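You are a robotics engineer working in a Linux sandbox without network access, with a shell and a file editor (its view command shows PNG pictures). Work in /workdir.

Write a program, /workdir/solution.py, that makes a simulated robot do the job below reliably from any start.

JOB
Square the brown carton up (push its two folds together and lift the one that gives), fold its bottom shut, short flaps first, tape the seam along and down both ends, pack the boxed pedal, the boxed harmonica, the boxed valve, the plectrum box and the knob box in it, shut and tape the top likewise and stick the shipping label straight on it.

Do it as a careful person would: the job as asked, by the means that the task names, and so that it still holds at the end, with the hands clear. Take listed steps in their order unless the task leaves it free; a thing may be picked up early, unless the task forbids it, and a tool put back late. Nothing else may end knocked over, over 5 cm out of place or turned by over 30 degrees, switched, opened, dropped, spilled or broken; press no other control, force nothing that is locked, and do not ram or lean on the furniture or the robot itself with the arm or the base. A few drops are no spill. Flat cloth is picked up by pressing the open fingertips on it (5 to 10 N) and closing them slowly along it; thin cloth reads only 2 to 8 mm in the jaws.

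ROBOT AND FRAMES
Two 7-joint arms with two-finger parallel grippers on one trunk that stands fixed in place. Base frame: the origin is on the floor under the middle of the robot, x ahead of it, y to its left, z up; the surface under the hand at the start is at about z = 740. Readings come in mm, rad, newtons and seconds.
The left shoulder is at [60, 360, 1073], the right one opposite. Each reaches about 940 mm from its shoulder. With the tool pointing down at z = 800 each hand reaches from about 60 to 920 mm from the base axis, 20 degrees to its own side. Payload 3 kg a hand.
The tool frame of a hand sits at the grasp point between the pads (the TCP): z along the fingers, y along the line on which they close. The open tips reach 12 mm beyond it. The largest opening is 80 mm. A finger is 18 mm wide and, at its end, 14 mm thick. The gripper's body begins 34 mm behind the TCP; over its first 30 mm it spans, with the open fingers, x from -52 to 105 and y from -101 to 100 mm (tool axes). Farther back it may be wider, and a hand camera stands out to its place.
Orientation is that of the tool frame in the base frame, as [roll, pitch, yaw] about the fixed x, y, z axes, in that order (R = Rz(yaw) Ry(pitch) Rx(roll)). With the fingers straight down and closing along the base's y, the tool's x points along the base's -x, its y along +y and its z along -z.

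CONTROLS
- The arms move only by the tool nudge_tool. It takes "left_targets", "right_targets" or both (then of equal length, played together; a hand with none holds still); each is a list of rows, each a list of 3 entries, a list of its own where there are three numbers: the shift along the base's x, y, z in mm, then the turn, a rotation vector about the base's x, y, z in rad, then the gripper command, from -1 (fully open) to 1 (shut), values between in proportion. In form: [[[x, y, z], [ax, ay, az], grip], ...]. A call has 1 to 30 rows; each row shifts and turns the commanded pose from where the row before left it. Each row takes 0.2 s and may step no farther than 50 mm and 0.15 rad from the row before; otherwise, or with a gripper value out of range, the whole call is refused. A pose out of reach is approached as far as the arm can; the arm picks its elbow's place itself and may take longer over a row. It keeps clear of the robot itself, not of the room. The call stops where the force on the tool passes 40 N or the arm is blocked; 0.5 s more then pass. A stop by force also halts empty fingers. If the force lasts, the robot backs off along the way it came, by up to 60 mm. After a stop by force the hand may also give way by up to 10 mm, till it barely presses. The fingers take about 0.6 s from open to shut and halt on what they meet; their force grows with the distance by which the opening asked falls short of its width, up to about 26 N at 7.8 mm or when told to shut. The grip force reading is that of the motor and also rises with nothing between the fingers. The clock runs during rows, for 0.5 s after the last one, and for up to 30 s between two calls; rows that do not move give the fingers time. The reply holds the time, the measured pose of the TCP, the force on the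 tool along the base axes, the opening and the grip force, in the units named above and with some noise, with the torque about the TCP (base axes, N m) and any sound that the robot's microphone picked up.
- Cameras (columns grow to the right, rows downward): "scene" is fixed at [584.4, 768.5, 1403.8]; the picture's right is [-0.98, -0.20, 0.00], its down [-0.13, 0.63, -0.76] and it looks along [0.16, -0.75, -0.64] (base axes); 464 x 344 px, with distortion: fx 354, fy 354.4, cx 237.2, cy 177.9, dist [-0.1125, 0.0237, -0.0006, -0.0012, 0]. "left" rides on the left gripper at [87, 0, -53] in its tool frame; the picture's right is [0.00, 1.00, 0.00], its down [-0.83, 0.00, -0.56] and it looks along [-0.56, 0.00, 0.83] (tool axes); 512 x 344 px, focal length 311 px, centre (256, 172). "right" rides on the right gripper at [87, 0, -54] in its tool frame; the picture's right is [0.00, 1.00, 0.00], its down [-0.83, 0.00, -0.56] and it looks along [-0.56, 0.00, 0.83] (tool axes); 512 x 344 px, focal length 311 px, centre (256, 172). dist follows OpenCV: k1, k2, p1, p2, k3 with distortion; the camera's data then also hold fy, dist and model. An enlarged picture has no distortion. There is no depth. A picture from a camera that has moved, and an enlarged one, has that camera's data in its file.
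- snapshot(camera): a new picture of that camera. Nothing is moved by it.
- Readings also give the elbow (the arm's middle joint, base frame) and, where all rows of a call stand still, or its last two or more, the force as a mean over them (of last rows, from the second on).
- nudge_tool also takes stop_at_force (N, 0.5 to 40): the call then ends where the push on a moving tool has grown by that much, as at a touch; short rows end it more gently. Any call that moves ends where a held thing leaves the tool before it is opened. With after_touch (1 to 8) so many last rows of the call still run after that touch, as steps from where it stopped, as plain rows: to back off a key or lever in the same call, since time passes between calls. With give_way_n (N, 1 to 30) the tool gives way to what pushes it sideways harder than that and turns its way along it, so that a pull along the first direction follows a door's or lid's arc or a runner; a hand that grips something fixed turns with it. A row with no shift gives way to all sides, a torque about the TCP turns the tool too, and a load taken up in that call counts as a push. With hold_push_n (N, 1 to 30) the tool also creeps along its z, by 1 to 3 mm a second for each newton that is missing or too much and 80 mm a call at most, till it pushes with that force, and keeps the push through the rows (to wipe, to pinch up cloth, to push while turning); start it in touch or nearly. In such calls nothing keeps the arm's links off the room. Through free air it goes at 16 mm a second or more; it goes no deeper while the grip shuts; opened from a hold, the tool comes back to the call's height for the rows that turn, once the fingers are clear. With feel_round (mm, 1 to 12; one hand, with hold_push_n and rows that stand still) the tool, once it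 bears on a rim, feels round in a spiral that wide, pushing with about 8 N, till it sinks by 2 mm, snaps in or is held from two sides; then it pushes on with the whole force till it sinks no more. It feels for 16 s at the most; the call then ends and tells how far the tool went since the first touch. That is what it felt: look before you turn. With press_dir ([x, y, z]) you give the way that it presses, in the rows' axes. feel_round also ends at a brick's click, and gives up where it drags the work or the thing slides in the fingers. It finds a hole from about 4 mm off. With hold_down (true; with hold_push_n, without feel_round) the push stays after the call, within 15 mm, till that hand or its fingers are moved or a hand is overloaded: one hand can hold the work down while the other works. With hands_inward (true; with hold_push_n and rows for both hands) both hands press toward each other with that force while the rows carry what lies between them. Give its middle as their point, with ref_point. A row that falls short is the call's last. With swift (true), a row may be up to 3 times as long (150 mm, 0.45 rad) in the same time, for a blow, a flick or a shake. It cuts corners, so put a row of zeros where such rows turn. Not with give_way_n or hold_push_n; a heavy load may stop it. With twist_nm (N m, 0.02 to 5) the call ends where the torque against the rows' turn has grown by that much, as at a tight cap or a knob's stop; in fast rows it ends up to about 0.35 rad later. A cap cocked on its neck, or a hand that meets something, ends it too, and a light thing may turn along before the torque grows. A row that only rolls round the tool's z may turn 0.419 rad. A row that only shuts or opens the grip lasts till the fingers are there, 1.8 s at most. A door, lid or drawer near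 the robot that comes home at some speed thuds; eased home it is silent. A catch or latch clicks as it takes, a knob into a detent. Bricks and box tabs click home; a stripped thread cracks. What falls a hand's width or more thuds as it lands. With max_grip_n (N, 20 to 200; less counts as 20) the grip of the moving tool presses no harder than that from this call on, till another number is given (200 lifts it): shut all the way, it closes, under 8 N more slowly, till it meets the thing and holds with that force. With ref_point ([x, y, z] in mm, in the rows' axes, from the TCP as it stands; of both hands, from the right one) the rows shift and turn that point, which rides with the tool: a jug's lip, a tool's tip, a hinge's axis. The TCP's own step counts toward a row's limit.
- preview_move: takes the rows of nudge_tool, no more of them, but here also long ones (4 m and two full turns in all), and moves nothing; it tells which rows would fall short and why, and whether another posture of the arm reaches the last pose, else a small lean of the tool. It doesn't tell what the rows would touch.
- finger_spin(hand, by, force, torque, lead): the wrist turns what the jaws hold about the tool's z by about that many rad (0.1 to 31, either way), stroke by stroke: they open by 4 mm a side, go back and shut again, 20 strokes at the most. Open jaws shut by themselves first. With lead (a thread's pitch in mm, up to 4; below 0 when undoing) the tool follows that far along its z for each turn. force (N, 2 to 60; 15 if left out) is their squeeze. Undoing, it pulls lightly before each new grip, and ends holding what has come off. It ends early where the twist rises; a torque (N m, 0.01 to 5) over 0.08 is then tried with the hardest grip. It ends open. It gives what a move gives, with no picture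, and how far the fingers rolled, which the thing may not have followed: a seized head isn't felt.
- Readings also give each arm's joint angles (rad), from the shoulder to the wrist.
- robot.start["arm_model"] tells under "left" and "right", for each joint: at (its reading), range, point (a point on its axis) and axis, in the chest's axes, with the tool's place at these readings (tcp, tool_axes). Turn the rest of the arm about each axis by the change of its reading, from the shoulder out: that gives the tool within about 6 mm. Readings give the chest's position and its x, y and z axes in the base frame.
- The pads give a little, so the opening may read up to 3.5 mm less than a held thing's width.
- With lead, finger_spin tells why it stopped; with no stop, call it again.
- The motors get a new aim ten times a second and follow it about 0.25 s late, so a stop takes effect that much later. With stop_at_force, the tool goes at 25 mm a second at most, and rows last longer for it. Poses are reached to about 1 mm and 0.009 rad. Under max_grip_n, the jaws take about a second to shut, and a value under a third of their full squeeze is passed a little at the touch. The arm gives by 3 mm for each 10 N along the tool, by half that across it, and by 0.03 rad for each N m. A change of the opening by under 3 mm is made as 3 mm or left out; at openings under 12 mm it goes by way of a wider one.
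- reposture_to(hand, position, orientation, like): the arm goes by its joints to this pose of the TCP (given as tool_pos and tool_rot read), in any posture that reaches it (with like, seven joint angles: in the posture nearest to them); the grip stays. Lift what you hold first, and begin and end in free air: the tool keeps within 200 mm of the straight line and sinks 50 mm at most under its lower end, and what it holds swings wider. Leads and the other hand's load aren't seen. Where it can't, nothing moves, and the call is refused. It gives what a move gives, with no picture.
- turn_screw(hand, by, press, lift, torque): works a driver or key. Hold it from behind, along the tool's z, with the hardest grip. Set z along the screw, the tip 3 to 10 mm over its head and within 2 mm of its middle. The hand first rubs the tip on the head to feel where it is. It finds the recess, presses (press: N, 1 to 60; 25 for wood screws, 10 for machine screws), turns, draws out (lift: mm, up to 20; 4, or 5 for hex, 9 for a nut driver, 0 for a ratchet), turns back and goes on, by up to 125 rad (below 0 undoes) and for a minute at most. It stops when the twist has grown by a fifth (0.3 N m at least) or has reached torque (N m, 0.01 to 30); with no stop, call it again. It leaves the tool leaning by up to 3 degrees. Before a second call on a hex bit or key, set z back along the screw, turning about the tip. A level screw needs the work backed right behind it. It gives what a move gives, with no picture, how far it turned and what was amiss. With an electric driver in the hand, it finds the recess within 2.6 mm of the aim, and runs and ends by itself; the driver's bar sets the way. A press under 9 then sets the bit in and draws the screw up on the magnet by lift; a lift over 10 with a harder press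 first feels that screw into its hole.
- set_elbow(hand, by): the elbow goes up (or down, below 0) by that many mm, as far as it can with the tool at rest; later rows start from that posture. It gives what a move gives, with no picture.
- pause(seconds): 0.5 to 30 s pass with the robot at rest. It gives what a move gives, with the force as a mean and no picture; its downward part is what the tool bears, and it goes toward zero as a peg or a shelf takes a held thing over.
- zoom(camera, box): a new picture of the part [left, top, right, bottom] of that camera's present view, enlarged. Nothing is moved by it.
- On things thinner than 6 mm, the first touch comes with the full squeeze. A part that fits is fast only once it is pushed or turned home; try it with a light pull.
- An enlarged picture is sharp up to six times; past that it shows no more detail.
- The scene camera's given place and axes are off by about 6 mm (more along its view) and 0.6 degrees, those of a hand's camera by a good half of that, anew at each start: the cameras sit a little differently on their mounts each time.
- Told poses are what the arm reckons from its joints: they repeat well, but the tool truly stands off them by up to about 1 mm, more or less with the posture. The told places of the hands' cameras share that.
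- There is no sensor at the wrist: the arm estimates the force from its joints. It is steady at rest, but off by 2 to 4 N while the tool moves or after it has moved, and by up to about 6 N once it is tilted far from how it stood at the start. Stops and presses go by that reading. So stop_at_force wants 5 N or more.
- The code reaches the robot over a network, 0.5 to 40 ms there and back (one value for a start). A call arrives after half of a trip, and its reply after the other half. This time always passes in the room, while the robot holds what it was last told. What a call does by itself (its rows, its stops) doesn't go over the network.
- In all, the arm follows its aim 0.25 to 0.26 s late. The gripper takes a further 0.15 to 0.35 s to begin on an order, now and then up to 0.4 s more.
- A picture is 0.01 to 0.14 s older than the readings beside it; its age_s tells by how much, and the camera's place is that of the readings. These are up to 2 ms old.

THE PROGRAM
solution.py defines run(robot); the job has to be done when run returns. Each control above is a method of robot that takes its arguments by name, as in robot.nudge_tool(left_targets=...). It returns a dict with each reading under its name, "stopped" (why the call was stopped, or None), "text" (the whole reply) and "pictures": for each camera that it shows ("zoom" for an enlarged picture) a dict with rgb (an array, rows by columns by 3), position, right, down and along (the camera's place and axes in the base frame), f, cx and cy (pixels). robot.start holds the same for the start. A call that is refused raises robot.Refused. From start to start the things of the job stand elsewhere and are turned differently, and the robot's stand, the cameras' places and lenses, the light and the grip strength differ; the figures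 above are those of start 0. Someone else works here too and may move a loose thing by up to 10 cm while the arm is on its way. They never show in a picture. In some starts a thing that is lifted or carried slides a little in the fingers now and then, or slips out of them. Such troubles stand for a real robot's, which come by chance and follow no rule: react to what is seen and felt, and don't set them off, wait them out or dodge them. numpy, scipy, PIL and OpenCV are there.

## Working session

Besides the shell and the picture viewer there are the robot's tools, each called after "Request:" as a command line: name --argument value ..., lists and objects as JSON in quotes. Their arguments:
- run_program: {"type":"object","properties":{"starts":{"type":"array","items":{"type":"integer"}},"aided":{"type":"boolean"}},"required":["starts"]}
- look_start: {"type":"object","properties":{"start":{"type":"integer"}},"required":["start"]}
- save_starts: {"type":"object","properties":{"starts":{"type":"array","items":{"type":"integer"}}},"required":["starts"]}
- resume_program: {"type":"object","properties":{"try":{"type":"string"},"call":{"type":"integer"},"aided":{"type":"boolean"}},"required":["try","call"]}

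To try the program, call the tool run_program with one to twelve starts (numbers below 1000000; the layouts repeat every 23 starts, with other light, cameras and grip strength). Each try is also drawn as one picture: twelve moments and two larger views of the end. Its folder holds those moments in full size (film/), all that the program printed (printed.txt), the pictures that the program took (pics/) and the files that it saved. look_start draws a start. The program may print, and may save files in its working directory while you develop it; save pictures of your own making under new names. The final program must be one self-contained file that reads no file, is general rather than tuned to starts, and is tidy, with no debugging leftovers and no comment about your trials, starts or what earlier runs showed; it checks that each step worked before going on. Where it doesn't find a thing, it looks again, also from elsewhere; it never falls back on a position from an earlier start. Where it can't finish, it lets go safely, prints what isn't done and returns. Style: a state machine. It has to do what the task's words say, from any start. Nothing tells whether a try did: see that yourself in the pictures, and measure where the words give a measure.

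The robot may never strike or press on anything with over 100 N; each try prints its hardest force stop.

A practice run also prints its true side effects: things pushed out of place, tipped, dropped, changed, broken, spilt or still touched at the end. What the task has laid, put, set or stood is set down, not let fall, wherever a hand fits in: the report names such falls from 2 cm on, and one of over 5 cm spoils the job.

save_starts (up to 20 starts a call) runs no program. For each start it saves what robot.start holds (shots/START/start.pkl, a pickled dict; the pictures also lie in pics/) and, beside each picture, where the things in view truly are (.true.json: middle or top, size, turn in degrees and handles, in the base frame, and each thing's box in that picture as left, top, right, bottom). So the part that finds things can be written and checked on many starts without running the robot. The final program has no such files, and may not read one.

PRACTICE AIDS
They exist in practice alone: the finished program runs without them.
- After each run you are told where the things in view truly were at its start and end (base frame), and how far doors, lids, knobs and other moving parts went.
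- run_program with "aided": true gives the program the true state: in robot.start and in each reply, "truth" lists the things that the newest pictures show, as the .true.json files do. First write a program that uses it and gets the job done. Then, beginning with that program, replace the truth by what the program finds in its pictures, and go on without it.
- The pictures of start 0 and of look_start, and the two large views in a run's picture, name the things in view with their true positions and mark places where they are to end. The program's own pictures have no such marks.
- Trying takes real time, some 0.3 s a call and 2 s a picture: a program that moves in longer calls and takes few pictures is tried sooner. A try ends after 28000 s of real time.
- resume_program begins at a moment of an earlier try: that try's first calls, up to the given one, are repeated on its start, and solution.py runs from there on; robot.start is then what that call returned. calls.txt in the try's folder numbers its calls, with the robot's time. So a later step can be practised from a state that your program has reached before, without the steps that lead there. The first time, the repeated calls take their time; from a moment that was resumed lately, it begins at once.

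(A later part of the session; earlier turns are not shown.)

```bash
cd /workdir; cat -n src/p5* | sed -n 1,370p
```

```text
     1	# ---------------------------------------------------------------------------- poses of the hands
     2	
     3	def pointing(way, lean, camera):
     4	    """Fingers down, leaning by lean toward way; the camera is on the side given."""
     5	    return frame(way * sind(lean) - Z * cosd(lean), x=camera)
     6	
     7	
     8	def touching(hand, point, normal, axes):
     9	    """Shut fingertips on a point of a surface that has this normal."""
    10	    for _ in range(3):
    11	        aim = Aim(point - axes @ vec(9 * np.clip(-normal @ axes[:, 0] / 0.15, -1, 1), 0, 12), axes, 0)
    12	        axes = leaned(hand, aim).axes
    13	    return aim
    14	
    15	
    16	def clamping(point, turn, half, spin):
    17	    """Both hands' fingertips on the walls that stand half to either side of point, spun about that line."""
    18	    way = vec(sind(spin), 0, -cosd(spin))
    19	    return both(lambda hand, side: Aim(point + turn @ Y * side * (half + 13.6),
    20	                                       turn @ frame(way * sind(12) - side * Y * cosd(12), x=-way), 40))
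    21	
    22	
    23	def shifted(stage, shift):
    24	    """A stage with each hand moved by shift(side)."""
    25	    return {hand: leaned(hand, aim.moved(shift(SIDE[hand]))) for hand, aim in stage.items()}
    26	
    27	
    28	def raised(stage, height):
    29	    return shifted(stage, lambda side: height * Z)
    30	
    31	
    32	def gun_grip(gun, roll=0):
    33	    """The right hand on the handle of the gun that lies at this pose."""
    34	    return Aim(placed(GUN_GRIP, gun), rot(Z, gun[2]) @ rot(X, -roll) @ rot(Y, -GUN_SLANT) @ DOWN, 50)
    35	
    36	
    37	def goods_grip(block, bench):
    38	    """The left hand on the top of a block, and the width held.
    39	
    40	    It leans as little as the arm's reach allows, and the bench whose upper corner is given.
    41	    """
    42	    top, options = vec(*block.centre[:2], block.top()), []
    43	    for axis in (0, 1)[:1 + (block.size[0] < 50)]:
    44	        along = unit(block.axes[:, axis] * vec(1, 1, 0))
    45	        along *= np.sign(along @ vec(0.4, 1, 0))
    46	        for pitch, roll in itertools.product(range(12, 42, 2), range(-26, 27)):
    47	            width = block.size[1 - axis]
    48	            aim = Aim(top - (3 + 6 * sind(abs(roll))) * Z, rot(along, roll) @ pointing(along, pitch, along), width + 14)
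    49	            corners = aim.at + HAND @ aim.axes.T
    50	            gap = min(((corners - bench) * vec(-1, -1, 1)).max(1).min(), corners[:, 2].min() - BOARD_LEVEL)
    51	            if in_reach("left", aim, 702):
    52	                options.append((abs(roll) + abs(pitch - 18) / 2 + 4 * axis + 3 * max(0, 10 - gap), aim, width))
    53	    if not options:
    54	        raise Setback("it lies out of reach")
    55	    return min(options, key=lambda option: option[0])[1:]
    56	
    57	
    58	def label_grip(tip, forward, pitch):
    59	    """The right hand with its fingertips at tip, pointing forward and down, one finger over the other.
    60	
    61	    It is slewed in the plane of its pads, which lifts its camera over the bench on the right.
    62	    """
    63	    axes = frame(forward * cosd(pitch) - Z * sind(pitch), x=np.cross(forward, Z)) @ rot(Y, 20)
    64	    return Aim(tip - 12 * axes[:, 2], axes)
    65	
    66	
    67	# ---------------------------------------------------------------------------- the job
    68	
    69	class Job:
    70	    """The state machine. Each state is a method that does one step, checks it, and returns the next state."""
    71	
    72	    TRIES = 4
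    73	
    74	    def __init__(self, robot):
    75	        self.arms = Arms(robot)
    76	        self.eyes = Eyes(self.arms)
    77	        self.flat = vec(690, 0, 0)          # poses (x, y, yaw) as last seen
    78	        self.board = self.gun = self.gun_place = self.label = None
    79	        self.edge = self.left_end = None    # of the table
    80	        self.carton = None
    81	        self.roller = ROLLER
    82	        self.packed = {}                    # blocks in the carton, by item
    83	        self.held = None                    # item in the left hand, and where it was taken from
    84	        self.places = []                    # where the next item is to be looked for
    85	        self.to_do = ["square the carton", "fold the bottom", "tape the bottom", "turn the carton upright",
    86	                      *(f"pack the {item.name}" for item in GOODS), "fold the top", "tape the top", "stick the label on"]
    87	
    88	    def run(self):
    89	        state, tries = self.survey, Counter()
    90	        while state:
    91	            key = state, len(self.to_do)
    92	            tries[key] += 1
    93	            if tries[key] > self.TRIES * (2 if state == self.pick else 1):
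    94	                break
    95	            try:
    96	                state = state()
    97	            except (Setback, self.arms.robot.Refused) as trouble:
    98	                print(f"{state.__name__}: {trouble}")
    99	                state = self.recover(state)
   100	        self.let_go()
   101	        print("Not done: " + ", ".join(self.to_do) if self.to_do else "The carton is packed, taped and labelled.")
   102	
   103	    def done(self, step):
   104	        if step in self.to_do:
   105	            self.to_do.remove(step)
   106	
   107	    @property
   108	    def end(self):
   109	        return "top" if self.carton.stance == "upright" else "bottom"
   110	
   111	    def back_off(self):
   112	        for hand in SIDE:
   113	            self.arms.resync(hand)
   114	            aim = self.arms.aim[hand]
   115	            if aim.at[2] < 1000:
   116	                self.arms.move(hand, aim.backed(15), aim.backed(15).moved(60 * Z), step=15, strict=False)
   117	
   118	    def recover(self, state):
   119	        """Get the hands clear after a setback, and choose the state that tries again."""
   120	        self.back_off()
   121	        if self.holds_gun():
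   122	            self.arms.park("left")
   123	            return self.return_gun
   124	        if self.held and self.arms.pose("left").opening > 15:
   125	            return self.put_back
   126	        self.held = None
   127	        self.arms.park()
   128	        return {self.fold_short: self.spread_long, self.fold_long: self.spread_long, self.tape: self.take_gun,
   129	                self.return_gun: self.tidy_gun, self.stow: self.pick, self.put_back: self.pick,
   130	                self.stick_label: self.take_label}.get(state, state)
   131	
   132	    def let_go(self):
   133	        try:
   134	            if self.holds_gun():
   135	                self.return_gun()
   136	            if self.held:
   137	                self.put_back()
   138	        except (Setback, self.arms.robot.Refused):
   139	            self.back_off()
   140	        self.arms.park()
   141	
   142	    def see_carton(self, **expected):
   143	        self.arms.park("right")
   144	        self.carton = self.eyes.carton(replace(self.carton, **expected))
   145	        return self.carton
   146	
   147	    def room(self, points):
   148	        """How far the nearest of these points is from the goods board or the gun's roll."""
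   149	        beside = np.abs((points - vec(*self.board[:2], 0)) @ rot(Z, self.board[2]))[:, :2] - (155, 85)
   150	        return min(beside.max(1).min(), np.linalg.norm(points[:, :2] - self.gun[:2], axis=1).min() - 55)
   151	
   152	    def work_place(self, stance):
   153	        """Where the carton has to stand for the gun to reach both its ends."""
   154	        x = min(self.edge + 150, 662 if stance == "upright" else 675)
   155	        return Carton(x, self.lane(78.5), -8, stance)
   156	
   157	    def lane(self, half):
   158	        """Where along y a carton this wide keeps off the gun, and the wrist that clamps it off the bench on the left."""
   159	        return float(np.clip(-15, self.gun_place[1] + 190, self.left_end - 335 - half))
   160	
   161	    # ------------------------------------------------------------------------ squaring
   162	
   163	    def survey(self):
   164	        arms, eyes = self.arms, self.eyes
   165	        arms.park()
   166	        self.flat = eyes.calibrate("left", eyes.flat(self.flat))
   167	        self.board, (self.edge, self.left_end, _) = eyes.board(self.flat)
   168	        arms.park("left")
   169	        self.flat = eyes.calibrate("right", self.flat)
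   170	        self.gun = eyes.gun(self.flat + vec(60, -260, 0))
   171	        self.label = eyes.label(self.gun + vec(-30, -170, 0), 330)
   172	        if self.gun_place is None:
   173	            places = [self.gun + vec(x, y, 0) for x in range(-40, 41, 4) for y in range(0, 41, 4) if math.hypot(x, y) < 42]
   174	            self.gun_place = max(places, key=lambda pose: min(self.feeder_gap(gun_grip(pose)), 6)
   175	                                 - 0.05 * math.dist(pose, self.gun) - 0.02 * pose[1])
   176	        arms.park("right")
   177	        return self.align
   178	
   179	    def align(self):
   180	        """Slide the flat carton to lie square with the table's edge, with room for a finger at each fold."""
   181	        arms = self.arms
   182	        needs = np.vstack([flat_outline(25)[:, 0], vec((-34, 209, 0), (34, 209, 0), (-34, -209, 0), (-6, -209, 0))])
   183	        goal = max((vec(self.edge + x, (self.gun[1] + self.board[1]) / 2 + y, 0)
   184	                    for x in range(135, 156, 10) for y in range(-70, 40, 2)),
   185	                   key=lambda pose: min(self.room(placed(needs, pose)), 12) - 0.02 * math.dist(pose[:2], self.flat[:2]))
   186	        self.flat = self.eyes.flat(self.flat)
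   187	        if (self.room(placed(needs, self.flat)) > min(self.room(placed(needs, goal)) - 2, 4)
   188	                and 130 < self.flat[0] - self.edge < 162 and abs(self.flat[2]) < 5):
   189	            return self.square
   190	
   191	        def pressing(pose, heights):
   192	            return both(lambda hand, side: Aim(placed(vec(0, 115 * side, heights[hand]), pose),
   193	                                               rot(Z, pose[2]) @ pointing(X, 8, side * Y), 0))
   194	
   195	        heights = dict.fromkeys(SIDE, 772)
   196	        arms.go(raised(pressing(self.flat, heights), 120), pressing(self.flat, heights), step=30)
   197	        for hand in SIDE:
   198	            if not arms.shift(hand, -20 * Z, step=3, stop_at_force=6):
   199	                raise Setback("the flat carton is not under the fingers")
   200	            heights[hand] = arms.pose(hand).at[2] - 3
   201	        arms.go(pressing(self.flat, heights), pressing(goal, heights), step=6, turn=2, strict=False)
   202	        arms.go(raised(pressing(goal, heights), 150), step=25)
   203	        arms.park("right")
   204	        self.flat = goal
   205	        return self.align
   206	
   207	    def square(self):
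   208	        """Push the two folds together and lift the right one, which gives."""
   209	        def spot(left, ahead, up):
   210	            return Aim(placed(vec(ahead, 75 + left, TABLE + up), self.flat))
   211	
   212	        def lifting(angle, squeeze):
   213	            return {"left": spot(118 - squeeze, 0, 15),
   214	                    "right": spot(squeeze - 119 - 150 * cosd(angle), -20, 11.75 + 150 * sind(angle))}
   215	
   216	        arms, turn = self.arms, rot(Z, self.flat[2])
   217	        beside = {"left": Aim(spot(125, 0, 15).at, turn @ pointing(-Y, 8, Y), 40),
   218	                  "right": Aim(spot(-275, -20, 17).at, turn @ pointing(X, 15, -Y), 0)}
   219	        arms.go(raised(beside, 130), raised(beside, 25), step=30)
   220	        if arms.go(beside, step=5, stop_at_force=8):
   221	            arms.go(raised(beside, 130))
   222	            return self.survey
   223	        arms.go(lifting(2, 14), step=2.5)
   224	        arms.go(lifting(10, 14), step=2)
   225	        arms.go(*map(lifting, (15, 20, 25, 30, 40, 50, 60), (10, 6, 3, 1, 0, 0, 0)), step=8)
   226	        arms.pause(8)
   227	        arms.move("right", *(lifting(*step)["right"] for step in ((50, 0), (40, -2), (30, -8), (25, -25))), step=10)
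   228	        arms.go({"left": spot(140, 0, 200), "right": spot(-290, -20, 200)})
   229	        self.carton = Carton(*placed(vec(0, 12, 0), self.flat)[:2], self.flat[2], "lying", skew=55)
   230	        try:
   231	            self.see_carton()
   232	        except Setback:
   233	            return self.align
   234	        return self.overbend
   235	
   236	    def overbend(self):
   237	        """Hold the lowest flap down and bend the corners past square, so that they spring back to it."""
   238	        arms, carton = self.arms, self.carton
   239	        ahead, left = -carton.near, carton.left
   240	
   241	        def spot(leftward, forward, up):
   242	            return vec(carton.x, carton.y, TABLE + up) + (leftward + 76.75 * sind(carton.skew)) * left + forward * ahead
   243	
   244	        def pushing(angle):
   245	            if angle <= 90:
   246	                return Aim(spot(-121 - 150 * cosd(angle), -10, 7 + 150 * sind(angle)), frame(-Z, x=-left), 0)
   247	            return Aim(spot(-110 - 140 * cosd(angle) - 15 * sind(angle), -10, 3.5 + 140 * sind(angle) - 15 * cosd(angle)),
   248	                       pointing(left, (angle - 80) / 2, -left), 0)
   249	
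   250	        angle, flat_hand = 90 - carton.skew, pointing(ahead, 60, -ahead)
   251	        start = pushing(angle).moved(-18 * left)
   252	        arms.go({"left": Aim(spot(60, -220, 200), frame(-Z, x=-ahead), 0), "right": start.moved(70 * Z - 60 * left)})
   253	        arms.move("left", Aim(spot(-40, -190, 80), flat_hand), Aim(spot(-40, -160, 32)), Aim(spot(-40, -118, 26)))
   254	        if not arms.shift("left", -22 * Z, step=3, stop_at_force=6):
   255	            raise Setback("the lowest flap is not under the fingers")
   256	        arms.shift("left", -6 * Z, step=3)
   257	        arms.move("right", start.moved(40 * Z), start, step=20)
   258	        arms.move("right", *map(pushing, [*np.arange(angle, 90, 10), 90, 100, 110, 120, 130, 140]), step=10)
   259	        arms.pause(12)
   260	        arms.move("right", *map(pushing, (130, 120, 110, 100, 90, 80)), pushing(75).moved(70 * Z - 30 * left), step=15)
   261	        arms.move("left", Aim(spot(-40, -122, 30)), Aim(spot(-40, -190, 60)), Aim(spot(0, -230, 200), frame(-Z, x=-ahead)))
   262	        x, y, _ = spot(0, 0, 0)
   263	        if self.see_carton(x=x, y=y, skew=2).skew > 5:
   264	            return self.overbend
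   265	        self.done("square the carton")
   266	        return self.stand
   267	
   268	    # ------------------------------------------------------------------------ turning the carton
   269	
   270	    def tumble(self, half, spin, point, yaw, goal, goal_yaw, height):
   271	        """Clamp the carton at point, tip it a quarter turn away from the robot, and set that point down at goal."""
   272	        def hands(where, turn, gap=-4.5):
   273	            return clamping(where, turn, half + gap, spin)
   274	
   275	        arms, first, last = self.arms, rot(Z, yaw), rot(Z, goal_yaw) @ rot(Y, 90)
   276	        if arms.aim["right"].at[2] > 1000:
   277	            arms.go(hands(point + 160 * Z, first, 45))
   278	        arms.go(hands(point, first, 22), step=25)
   279	        loose = arms.force("left") - arms.force("right")
   280	        arms.go(hands(point, first), step=4, wait=2)
   281	        if (arms.force("left") - arms.force("right") - loose) @ first @ Y < 6:
   282	            arms.go(hands(point, first, 30), hands(point + 160 * Z, first, 45), step=20)
   283	            raise Setback("the carton is not between the hands")
   284	        middle = vec((point[0] + goal[0]) / 2, goal[1], height)
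   285	        arms.go(hands(point + 12 * Z, first), hands(vec(*point[:2], height), first), hands(middle, np.eye(3)),
   286	                step=10, turn=2.3)
   287	        arms.go(*(hands(middle, rot(Y, angle)) for angle in range(10, 91, 10)), turn=4)
   288	        arms.go(hands(goal + 30 * Z, last), hands(goal, last), step=8, turn=2.3)
   289	        arms.go(hands(goal, last, 22), step=6)
   290	        return hands(goal + 190 * Z, last, 45), hands(goal + 200 * Z, rot(Y, spin - 45), 60)
   291	
   292	    def stand(self):
   293	        """Stand the carton on its upper flaps, so that its bottom is up."""
   294	        carton = self.carton
   295	        self.arms.park()
   296	        point = vec(carton.x, carton.y, TABLE + 118.5) + 15 * carton.near - 40 * sind(carton.skew) * carton.left
   297	        x, y = self.edge + 145, self.lane(113.5)
   298	        self.arms.go(*self.tumble(113.5, 42, point, carton.yaw, vec(x + 40, y, TABLE + 141), 0, 930))
   299	        self.carton = Carton(x, y, -90, "bottom up")
   300	        return self.turn
   301	
   302	    def turn(self):
   303	        """Carry the carton by one short flap to its work place, with the seam toward the robot."""
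   304	        arms, carton, goal = self.arms, self.see_carton(), self.work_place("bottom up")
   305	        if math.dist((carton.x, carton.y), (goal.x, goal.y)) < 12 and abs(carton.yaw - goal.yaw) < 3.5:
   306	            return self.spread_long
   307	
   308	        def pinching(share, lift, opening=None):
   309	            x, y, yaw = np.add((1 - share) * vec(carton.x, carton.y, carton.yaw), share * vec(goal.x, goal.y, goal.yaw))
   310	            now = replace(carton, x=x, y=y, yaw=yaw)
   311	            return Aim(now.on_flap(now.near, carton.flaps[0], 55, 0) + lift * Z, frame(-Z, x=now.left), opening)
   312	
   313	        arms.move("left", pinching(0, 90, 44), pinching(0, 45))
   314	        if arms.move("left", pinching(0, 0), step=5, stop_at_force=8) or not 0.8 < arms.grip("left", 0) < 8:
   315	            arms.grip("left", 44)
   316	            raise Setback("the short flap is not between the fingers")
   317	        arms.move("left", pinching(0, 8), *(pinching(share, 12) for share in np.linspace(0, 1, 12)), pinching(1, 0), step=10)
   318	        arms.grip("left", 30)
   319	        arms.shift("left", 80 * Z)
   320	        self.carton = replace(goal, flaps=carton.flaps)
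   321	        return self.turn
   322	
   323	    def turn_upright(self):
   324	        """Tip the carton over its far end, and once more, onto its taped bottom."""
   325	        carton, goal = self.see_carton(), self.work_place("upright")
   326	        self.arms.park()
   327	        x = goal.x + 35
   328	        self.tumble(78.5, 45, carton.point(30, 0, -37), carton.yaw, vec(x, goal.y, TABLE + 143), 0, 952)
   329	        self.arms.go(*self.tumble(78.5, 85, vec(x - 52, goal.y, TABLE + 158.5), 0,
   330	                                  goal.point(-45, 0, -8), goal.yaw, 935))
   331	        self.carton = goal
   332	        self.see_carton()
   333	        self.done("turn the carton upright")
   334	        return self.spread_long
   335	
   336	    # ------------------------------------------------------------------------ flaps
   337	
   338	    def spread(self, axis, angles, farthest, axes_at):
   339	        """Bend two opposite flaps outward, both at once so that the carton stays where it is."""
   340	        arms, carton = self.arms, self.carton
   341	
   342	        def hands(angle):
   343	            def aim(hand, side):
   344	                outward = side * axis
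   345	                return touching(hand, carton.on_flap(outward, angle, 62, -2),
   346	                                -outward * cosd(angle) - Z * sind(angle), axes_at(hand, outward, angle))
   347	            return both(aim)
   348	
   349	        first = max(angles) + 8
   350	        if first > 30:
   351	            self.pry_open(axis, angles)
   352	            first = 12
   353	        else:
   354	            arms.go(shifted(hands(first), lambda side: 70 * Z + 130 * side * carton.left), raised(hands(first), 60))
   355	            arms.go(hands(first), step=20)
   356	        arms.go(*map(hands, np.linspace(first, farthest, 10)), step=8)
   357	        arms.pause(12)
   358	        arms.go(raised(hands(farthest * 0.62), 20), step=15)
   359	        arms.go(raised(hands(farthest * 0.62), 90), step=20)
   360	        arms.go(shifted(hands(farthest * 0.62), lambda side: 130 * Z + 150 * side * carton.left))
   361	
   362	    def pry_open(self, axis, angles):
   363	        raise Setback("the flaps are folded")
   364	
   365	    def spread_long(self):
   366	        carton = self.see_carton()
   367	        if max(carton.flaps[2:]) < -28:
   368	            return self.spread_short if self.end == "top" and len(self.packed) < len(GOODS) else self.fold_short
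   369	        self.arms.park("left")
   370	        self.spread(carton.left, carton.flaps[2:], -95,
```

```bash
cd /workdir; cat -n src/p5* | sed -n 370,730p
```

```text
   370	        self.spread(carton.left, carton.flaps[2:], -95,
   371	                    lambda hand, outward, angle: pointing(-outward, np.interp(angle, (-40, 0), (7, 14)), outward))
   372	        self.carton = replace(carton, flaps=carton.flaps[:2] + (-45, -45))
   373	        return self.spread_long
   374	
   375	    def spread_short(self):
   376	        carton = self.see_carton()
   377	        if max(carton.flaps[:2]) < -32:
   378	            return self.pick
   379	
   380	        def axes_at(hand, outward, angle):
   381	            lean = np.interp(angle, (-40, 4), (0, 0.14)) * (hand == "left")
   382	            return frame(-Z - lean * outward - 0.36 * SIDE[hand] * carton.left, x=outward)
   383	
   384	        self.arms.park("left")
   385	        self.spread(carton.near, carton.flaps[:2], -68, axes_at)
   386	        self.carton = replace(carton, flaps=(-40, -40) + carton.flaps[2:])
   387	        return self.spread_short
   388	
   389	    def folding(self, axis, angle, radius, leans):
   390	        """Both hands on the outside of two opposite flaps; spread flaps are taken by their free edges."""
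   391	        def aim(hand, side):
   392	            outward = side * axis
   393	            axes = pointing(-outward, leans[hand], outward)
   394	            if angle < 0:
   395	                return touching(hand, self.carton.on_flap(outward, angle, 75, 2) - 20 * Z, outward, axes)
   396	            return touching(hand, self.carton.on_flap(outward, angle, radius, 2),
   397	                            outward * cosd(angle) + Z * sind(angle), axes)
   398	        return both(aim)
   399	
   400	    def fold_short(self):
   401	        """Bend the short flaps well past level, so that they spring back to lie under the long ones."""
   402	        arms, carton = self.arms, self.carton
   403	
   404	        def hands(angle):
   405	            return self.folding(carton.near, angle, np.interp(angle, (40, 100, 146), (55, 31, 29)),
   406	                                {"left": np.interp(angle, (-14, 0, 60), (0, 8, 22)),
   407	                                 "right": np.interp(angle, (-14, 0, 60), (0, 5, 10))})
   408	
   409	        first = min(carton.flaps[:2]) - 6
   410	        outside = shifted(hands(first), lambda side: 8 * side * carton.near)
   411	        arms.park("left")
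   412	        arms.go(shifted(outside, lambda side: 80 * Z + 120 * side * carton.left), raised(outside, 70))
   413	        arms.go(outside, step=20)
   414	        arms.go(*map(hands, np.linspace(first, 146, math.ceil((146 - first) / 10) + 1)), step=6)
   415	        for _ in range(3):
   416	            arms.go({hand: arms.aim[hand].moved(aim.at - arms.pose(hand).at) for hand, aim in hands(146).items()},
   417	                    step=3, wait=5)
   418	        arms.pause(18)
   419	        arms.go(raised(hands(130), 110), step=15)
   420	        arms.go(shifted(hands(130), lambda side: 140 * Z + 150 * side * carton.left))
   421	        if min(self.see_carton(flaps=(88, 88) + carton.flaps[2:]).flaps[:2]) < 83:
   422	            return self.fold_short
   423	        return self.fold_long
   424	
   425	    def fold_long(self):
   426	        arms, carton = self.arms, self.carton
   427	
   428	        def hands(angle):
   429	            share = np.clip(angle / 60, 0, 1)
   430	            stage = self.folding(carton.left, angle, np.interp(angle, (20, 88), (55, 40)), dict.fromkeys(SIDE, 15 * share))
   431	            return shifted(stage, lambda side: 22 * side * share * carton.near)
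   432	
   433	        first = min(carton.flaps[2:]) - 8
   434	        outside = shifted(hands(first), lambda side: 10 * side * carton.left)
   435	        arms.park("left")
   436	        arms.go(raised(outside, 90))
   437	        arms.go(outside, step=20)
   438	        for angles in (np.linspace(first, max(first, 35), 9), np.linspace(max(first, 35), 88, 8)):
   439	            arms.go(*map(hands, angles), step=7)
   440	            if max(math.dist(arms.pose(hand).at, arms.aim[hand].at) for hand in SIDE) > 11:
   441	                arms.go(raised(hands(angles[0]), 30), step=15)
   442	                raise Setback("the long flaps catch on the short ones")
   443	        arms.pause(12)
   444	        arms.go(shifted(hands(88), lambda side: 100 * Z + 25 * side * carton.left), step=15)
   445	        if min(self.see_carton(flaps=(90, 90, 52, 52)).flaps[2:]) < 40:
   446	            return self.fold_long
   447	        self.done(f"fold the {self.end}")
   448	        return self.take_gun
   449	
   450	    # ------------------------------------------------------------------------ tape
   451	
   452	    def holds_gun(self):
   453	        return self.arms.aim["right"].opening == 0 and 17 < self.arms.pose("right").opening < 30
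   454	
   455	    def feeder_gap(self, aim):
   456	        """How far the body of the right hand keeps off the feeder and the label that stands out from it."""
   457	        body = aim.at + vec(*itertools.product(range(-20, 21, 10), range(-101, -60, 10), (-34, -50))) @ aim.axes.T
   458	        body = (body - vec(*self.label[:2], TABLE)) @ rot(Z, self.label[2])
   459	        return min((np.abs(body - middle) - half).max(1).min()
   460	                   for middle, half in (((26, 0, 0), (60, 59, 75)), ((0, 0, 0), (57, 38, 75))))
   461	
   462	    def grasp_gun(self, grip):
   463	        arms = self.arms
   464	        arms.move("right", grip.backed(110), replace(grip.backed(60), opening=80), step=30)
   465	        if not self.eyes.gun_lies_at(self.gun):
   466	            raise Setback("the tape gun has been moved")
   467	        arms.move("right", grip.backed(50), wait=3)
   468	        if arms.move("right", grip, step=5, stop_at_force=8) or not 19 < arms.grip("right", 0) < 27:
   469	            arms.grip("right", 50)
   470	            raise Setback("the gun's handle is not between the fingers")
   471	
   472	    def release_gun(self, grip):
   473	        arms = self.arms
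   474	        arms.move("right", replace(grip, opening=0).moved(25 * Z), step=25)
   475	        arms.move("right", replace(grip, opening=0).moved(-8 * Z), step=3, stop_at_force=8)
   476	        arms.grip("right", 50)
   477	        arms.move("right", grip.backed(120), step=25)
   478	
   479	    def tidy_gun(self):
   480	        """See that the gun lies at its place, and far enough from the feeder to be taken there."""
   481	        self.arms.park("left")
   482	        self.gun = self.eyes.gun(self.gun)
   483	        goal, wanted = self.gun_place, f"tape the {self.end}" in self.to_do
   484	        astray = math.dist(self.gun[:2], goal[:2]) > 7 or abs(wrapped(self.gun[2] - goal[2], 360)) > 8
   485	        if not astray and (self.feeder_gap(gun_grip(self.gun)) > 0 or not wanted):
   486	            return self.take_gun if wanted else self.after_tape()
   487	        roll = next((roll for roll in range(0, 25, 4) if self.feeder_gap(gun_grip(self.gun, roll=roll)) > 3), 24)
   488	        self.grasp_gun(gun_grip(self.gun, roll=roll))
   489	        lift = 12 if math.dist(self.gun[:2], goal[:2]) < 60 else 260
   490	        self.arms.move("right", *(replace(gun_grip(pose, roll=roll), opening=0).moved(lift * Z) for pose in (self.gun, goal)),
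   491	                       step=15, turn=4)
   492	        self.gun = goal
   493	        self.release_gun(gun_grip(goal, roll=roll))
   494	        return self.tidy_gun
   495	
   496	    def gun_at(self, near, up, slope, left=0):
   497	        """The right hand such that the roller is at this point from the carton's top, the gun rising at slope."""
   498	        axes = rot(Z, self.carton.yaw) @ rot(Y, slope - 90) @ frame(Y, x=Z) @ rot(Y, -GUN_SLANT)
   499	        return Aim(self.carton.point(near, left, up + 1.5) - axes @ self.roller, axes, 0)
   500	
   501	    def gun_ready(self):
   502	        return self.gun_at(-40, max(70, 940 - self.carton.rim), 90, -250)
   503	
   504	    def take_gun(self):
   505	        arms = self.arms
   506	        arms.park("left")
   507	        self.gun = self.eyes.gun(self.gun)
   508	        grip = gun_grip(self.gun)
   509	        if self.feeder_gap(grip) <= 0 or abs(self.gun[2]) > 35:
   510	            return self.tidy_gun
   511	        self.grasp_gun(grip)
   512	        self.roller = ROLLER
   513	        arms.shift("right", 90 * Z, step=15)
   514	        arms.shift("right", 210 * Z)
   515	        arms.move("right", self.gun_ready())
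   516	        return self.tape
   517	
   518	    def feel(self, aim_at, values, normal, force):
   519	        """Step the roller through the values until a surface pushes back with this force; returns that value."""
   520	        arms = self.arms
   521	        arms.move("right", aim_at(values[0]), step=4, wait=3)
   522	        rest, opening = arms.force("right"), arms.pose("right").opening
   523	        for value in values[1:]:
   524	            arms.move("right", aim_at(value), wait=2)
   525	            if (arms.force("right") - rest) @ normal >= force or arms.pose("right").opening > opening + 0.5:
   526	                return value
   527	        raise Setback("the roller does not meet the carton")
   528	
   529	    def tape(self):
   530	        """Hold the long flaps shut with the left hand; roll the tape up the far end, along the seam and down the near end."""
   531	        arms, carton, gun = self.arms, self.carton, self.gun_at
   532	        arms.move("left", Aim(carton.point(60, 0, 125), pointing(-carton.near, 12, carton.near), 60),
   533	                  Aim(carton.point(60, 0, 72)))
   534	        arms.move("left", Aim(carton.point(60, 0, 17)), Aim(carton.point(60, 0, 9)), step=4)
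   535	        arms.hold_down("left", 24)
   536	        if arms.pose("left").at[2] > carton.rim + 20:
   537	            raise Setback("the long flaps do not come down level")
   538	
   539	        arms.move("right", gun(-145, -20, 90, -170), gun(-145, -62, 90, -120), gun(-145, -62, 90))
   540	        far = self.feel(lambda near: gun(near, -62, 90), [-131, *np.arange(-124, -105, 1.5)], -carton.near, 4.5)
   541	        arms.move("right", gun(far, -4, 90), step=5)
   542	        arms.move("right", gun(far - 6, 8, 90), gun(-118, 22, 90), gun(-103, 26, 90), step=4)
   543	        top = self.feel(lambda up: gun(-103, up, 90), [22, *np.arange(19, 0, -1.5)], Z, 7)
   544	        self.roller = self.roller - (top - 8.8) * vec(cosd(GUN_SLANT), 0, -sind(GUN_SLANT))
   545	        arms.move("right", gun(-50, 8.5, 85), step=5)
   546	
   547	        arms.lift_off("left")
   548	        arms.move("left", Aim(carton.point(60, 130, 80)), Aim(carton.point(-20, 130, 70), pointing(-carton.left, 38, carton.left), 0),
   549	                  Aim(carton.point(-20, 64, 35)), Aim(carton.point(-20, 62, 19)), step=30)
   550	        arms.hold_down("left", 22, press_dir=[0, 0, -1])
   551	        arms.move("right", gun(30, 7.5, 55), gun(90, 3.5, 27), gun(106, 3.5, 25), step=6)
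   552	        arms.move("right", gun(108, 13, 25), *(gun(113.5 + 19 * sind(angle), 15 * cosd(angle), 25) for angle in (0, 30, 60, 90)),
   553	                  gun(134, -8, 25), step=4)
   554	        near = self.feel(lambda near: gun(near, -8, 25), [130, *np.arange(127, 108, -1.5)], carton.near, 5.5)
   555	        arms.move("right", gun(near, -72, 25), step=5)
   556	
   557	        arms.heard = ""
   558	        arms.move("right", gun(near + 8, -74, 40), gun(near + 25, -74, 48), gun(205, -72, 48), step=5, turn=3)
   559	        for pull in range(220, 290, 15):
   560	            arms.move("right", gun(pull, -72, 48), step=5)
   561	            if "snap" in arms.heard:
   562	                break
   563	        arms.lift_off("left")
   564	        arms.park("left")
   565	        arms.move("right", gun(190, 60, 55))
   566	        return self.return_gun
   567	
   568	    def return_gun(self):
   569	        arms = self.arms
   570	        grip = gun_grip(self.gun)
   571	        grip = grip.moved(grip.axes @ (ROLLER - self.roller))
   572	        now = arms.aim["right"]
   573	        if now.axes[2, 2] > -0.7:
   574	            lift = self.carton.rim + 70 - (now.at + now.axes @ self.roller)[2]
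   575	            arms.move("right", now.moved(max(0, lift) * Z), self.gun_ready())
   576	        arms.move("right", replace(grip, opening=0).moved(300 * Z))
   577	        self.release_gun(grip)
   578	        arms.park("right")
   579	        return self.check_tape
   580	
   581	    def check_tape(self):
   582	        carton = self.see_carton(flaps=(90, 90, 90, 90))
   583	        if min(carton.flaps[2:]) > 84 and min(self.eyes.tape_cover(carton)) > 0.7:
   584	            self.done(f"tape the {self.end}")
   585	        return self.tidy_gun
   586	
   587	    def after_tape(self):
   588	        return self.take_label if self.end == "top" else self.turn_upright
   589	
   590	    # ------------------------------------------------------------------------ packing
   591	
   592	    def holds(self, block):
   593	        """Whether a block lies within the carton's walls."""
   594	        offset = block.centre - self.carton.point(0, 0, 0)
   595	        return abs(offset @ self.carton.near) < 105 and abs(offset @ self.carton.left) < 70 and offset[2] < 0
   596	
   597	    def pick(self):
   598	        """Find the next item; take it, unless it is in the carton already."""
   599	        arms = self.arms
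   600	        item = next((item for item in GOODS if item not in self.packed), None)
   601	        if not item:
   602	            self.see_carton()
   603	            return self.fold_short
   604	        block = self.eyes.goods(item, self.places + [vec(*self.board[:2], 770), self.carton.point(0, 0, -50)])
   605	        if self.holds(block):
   606	            self.packed[item], self.places = block, []
   607	            self.done(f"pack the {item.name}")
   608	            return self.pick
   609	        block = block.resting_on((BOARD_LEVEL, TABLE))
   610	        grip, width = goods_grip(block, vec(self.edge + 222, self.left_end + 10, BENCH_LEVEL))
   611	        self.places = [block.centre]
   612	        arms.move("left", replace(grip, opening=80).backed(120), replace(grip, opening=80).backed(45), step=30)
   613	        if not self.eyes.lies_at(item, block):
   614	            raise Setback(f"the {item.name} has been moved")
   615	        arms.move("left", grip.backed(25), wait=4)
   616	        if arms.move("left", grip, step=5, stop_at_force=8) or abs(arms.grip("left", 0) - width + 1) > 4:
   617	            arms.grip("left", grip.opening)
   618	            raise Setback(f"the {item.name} is not between the fingers")
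   619	        self.held = item, block, grip
   620	        return self.stow
   621	
   622	    def resting_place(self, item, width, length):
   623	        """Where (near, left) an item can lie safely on those before it, the height of what bears it, and that by the fingers."""
   624	        carton = self.carton
   625	
   626	        def heights(near, left, half_near, half_left):
   627	            grid = vec(*itertools.product(np.linspace(-half_near, half_near, 13), np.linspace(-half_left, half_left, 13)))
   628	            spots = carton.point(near, left, 0) + grid @ vec(carton.near, carton.left)
   629	            levels = [np.where(block.hides(spots * vec(1, 1, 0), spots + 100 * Z), block.top(), 0) for block in self.packed.values()]
   630	            return grid.astype(np.float32), np.max(levels + [np.full(len(grid), TABLE + 7.5)], axis=0)
   631	
   632	        def cost(place):
   633	            grid, levels = heights(*place, width / 2, length / 2)
   634	            margin = cv2.pointPolygonTest(cv2.convexHull(grid[levels > levels.max() - 6]), (0, 0), True)
   635	            return math.dist(place, wanted) + 4 * max(0, 8 - margin) + 2 * max(0, levels.max() + item.size[2] - storey)
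   636	
   637	        middle = (self.packed[PEDAL].centre - carton.point(0, 0, 0)) @ carton.near if self.packed else 0
   638	        near, left, storey = PACKING[item]
   639	        wanted = np.clip(middle, -8, 8) + near, left
   640	        place = min(itertools.product(range(-20, 21), range(left - 4, left + 5, 4)), key=cost)
   641	        return place, heights(*place, width / 2, length / 2)[1].max(), heights(*place, width / 2 + 20, 12)[1].max()
   642	
   643	    def stow(self):
   644	        arms, carton = self.arms, self.carton
   645	        item, block, grip = self.held
   646	        width = grip.opening - 14
   647	        (near, left), bed, beside = self.resting_place(item, width, block.size[0] + block.size[1] - width)
   648	        level = max(bed + block.size[2] - (block.top() - grip.at[2]), beside + 15, 777)
   649	
   650	        def inside(share, z):
   651	            return Aim(carton.point(near * share, left, z - carton.rim),
   652	                       rot(carton.left, np.clip(0.6 * near, -10, 7)) @ pointing(carton.left, 18, carton.left))
   653	
   654	        self.places = [carton.point(0, 0, -50), block.centre]
   655	        arms.shift("left", 30 * Z, step=10)
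   656	        arms.move("left", Aim(vec(min(grip.at[0], 750), grip.at[1], 955)), leaned("left", inside(0, 955)), inside(0.5, 875), step=25)
   657	        arms.move("left", inside(1, level + 14), step=10)
   658	        arms.move("left", inside(1, level - 2), step=3, stop_at_force=6)
   659	        arms.grip("left", width + 10)
   660	        self.held = None
   661	        arms.move("left", inside(0.5, 875), step=10)
   662	        arms.move("left", leaned("left", inside(0, 955)))
   663	        return self.pick
   664	
   665	    def put_back(self):
   666	        arms, (_, block, grip) = self.arms, self.held
   667	        holding = replace(grip, opening=0)
   668	        arms.move("left", Aim(vec(*arms.aim["left"].at[:2], 960)), Aim(vec(min(grip.at[0], 750), grip.at[1], 960)),
   669	                  holding.moved(25 * Z), step=25)
   670	        arms.move("left", holding.moved(-5 * Z), step=3, stop_at_force=6)
   671	        arms.grip("left", grip.opening)
   672	        self.held, self.places = None, [block.centre]
   673	        arms.move("left", grip.backed(120))
   674	        return self.spread_long
   675	
   676	    # ------------------------------------------------------------------------ label
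   677	
   678	    def take_label(self):
   679	        arms = self.arms
   680	        self.see_carton()
   681	        arms.park("left")
   682	        self.label = self.eyes.label(self.label, 300)
   683	        forward = rot(Z, self.label[2]) @ X
   684	        grip = label_grip(vec(*self.label[:2], LABEL_LEVEL + 14) - 33 * forward, forward, 45)
   685	        arms.move("right", replace(grip, opening=66).moved(90 * Z - 50 * forward), grip.moved(-50 * forward))
   686	        arms.move("right", grip, step=10)
   687	        arms.grip("right", 0)
   688	        arms.move("right", grip.moved(20 * Z - 5 * forward), grip.moved(60 * Z - 10 * forward), grip.moved(130 * Z - 20 * forward), step=6)
   689	        return self.stick_label
   690	
   691	    def stick_label(self):
   692	        """Lay the label down from its far end on, press it, and draw the fingers off its near end."""
   693	        arms, carton = self.arms, self.carton
   694	
   695	        def laying(near, up, pitch):
   696	            return label_grip(carton.point(near + 4.5, LABEL_ASIDE, up + 1.75), -carton.near, pitch)
   697	
   698	        arms.reposture("right", laying(45, 1010 - carton.rim, 50).moved(-150 * carton.left), vec(0, 0.3, 0.5, 2, -1.4, 0.7, 0.2))
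   699	        arms.move("right", laying(45, 135, 45), step=25)
   700	        arms.move("right", laying(5, 92, 35), step=10, wait=3)
   701	        arms.move("right", laying(5, 68, 35), laying(14, 56, 40), laying(24, 38, 47), laying(27, 16, 59), step=4, wait=4)
   702	        arms.move("right", replace(laying(27, 19, 59), opening=14), wait=4)
   703	        arms.move("right", laying(55, 38, 55), step=4)
   704	        arms.move("right", laying(100, 90, 55), step=8)
   705	        arms.park()
   706	        return self.press_label
   707	
   708	    def press_label(self):
   709	        arms, carton = self.arms, self.carton
   710	        self.label = self.eyes.stuck_label(carton)
   711	        turn = rot(Z, self.label[2])
   712	        spots = [Aim(placed(vec(along, across, carton.rim + 14), self.label), turn @ pointing(-Y, 8, Y), 0)
   713	                 for along in (44, 0, -44) for across in (20, -20)]
   714	        arms.move("left", spots[0].moved(80 * Z))
   715	        arms.move("left", *(spot.moved(lift * Z) for spot in spots for lift in (12, -3, -3, 12)), step=5)
   716	        self.label = self.eyes.stuck_label(carton)
   717	        if abs(wrapped(self.label[2] - carton.yaw, 180)) < 6:
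   718	            self.done("stick the label on")
   719	        return None
   720	
   721	
   722	def run(robot):
   723	    Job(robot).run()
```

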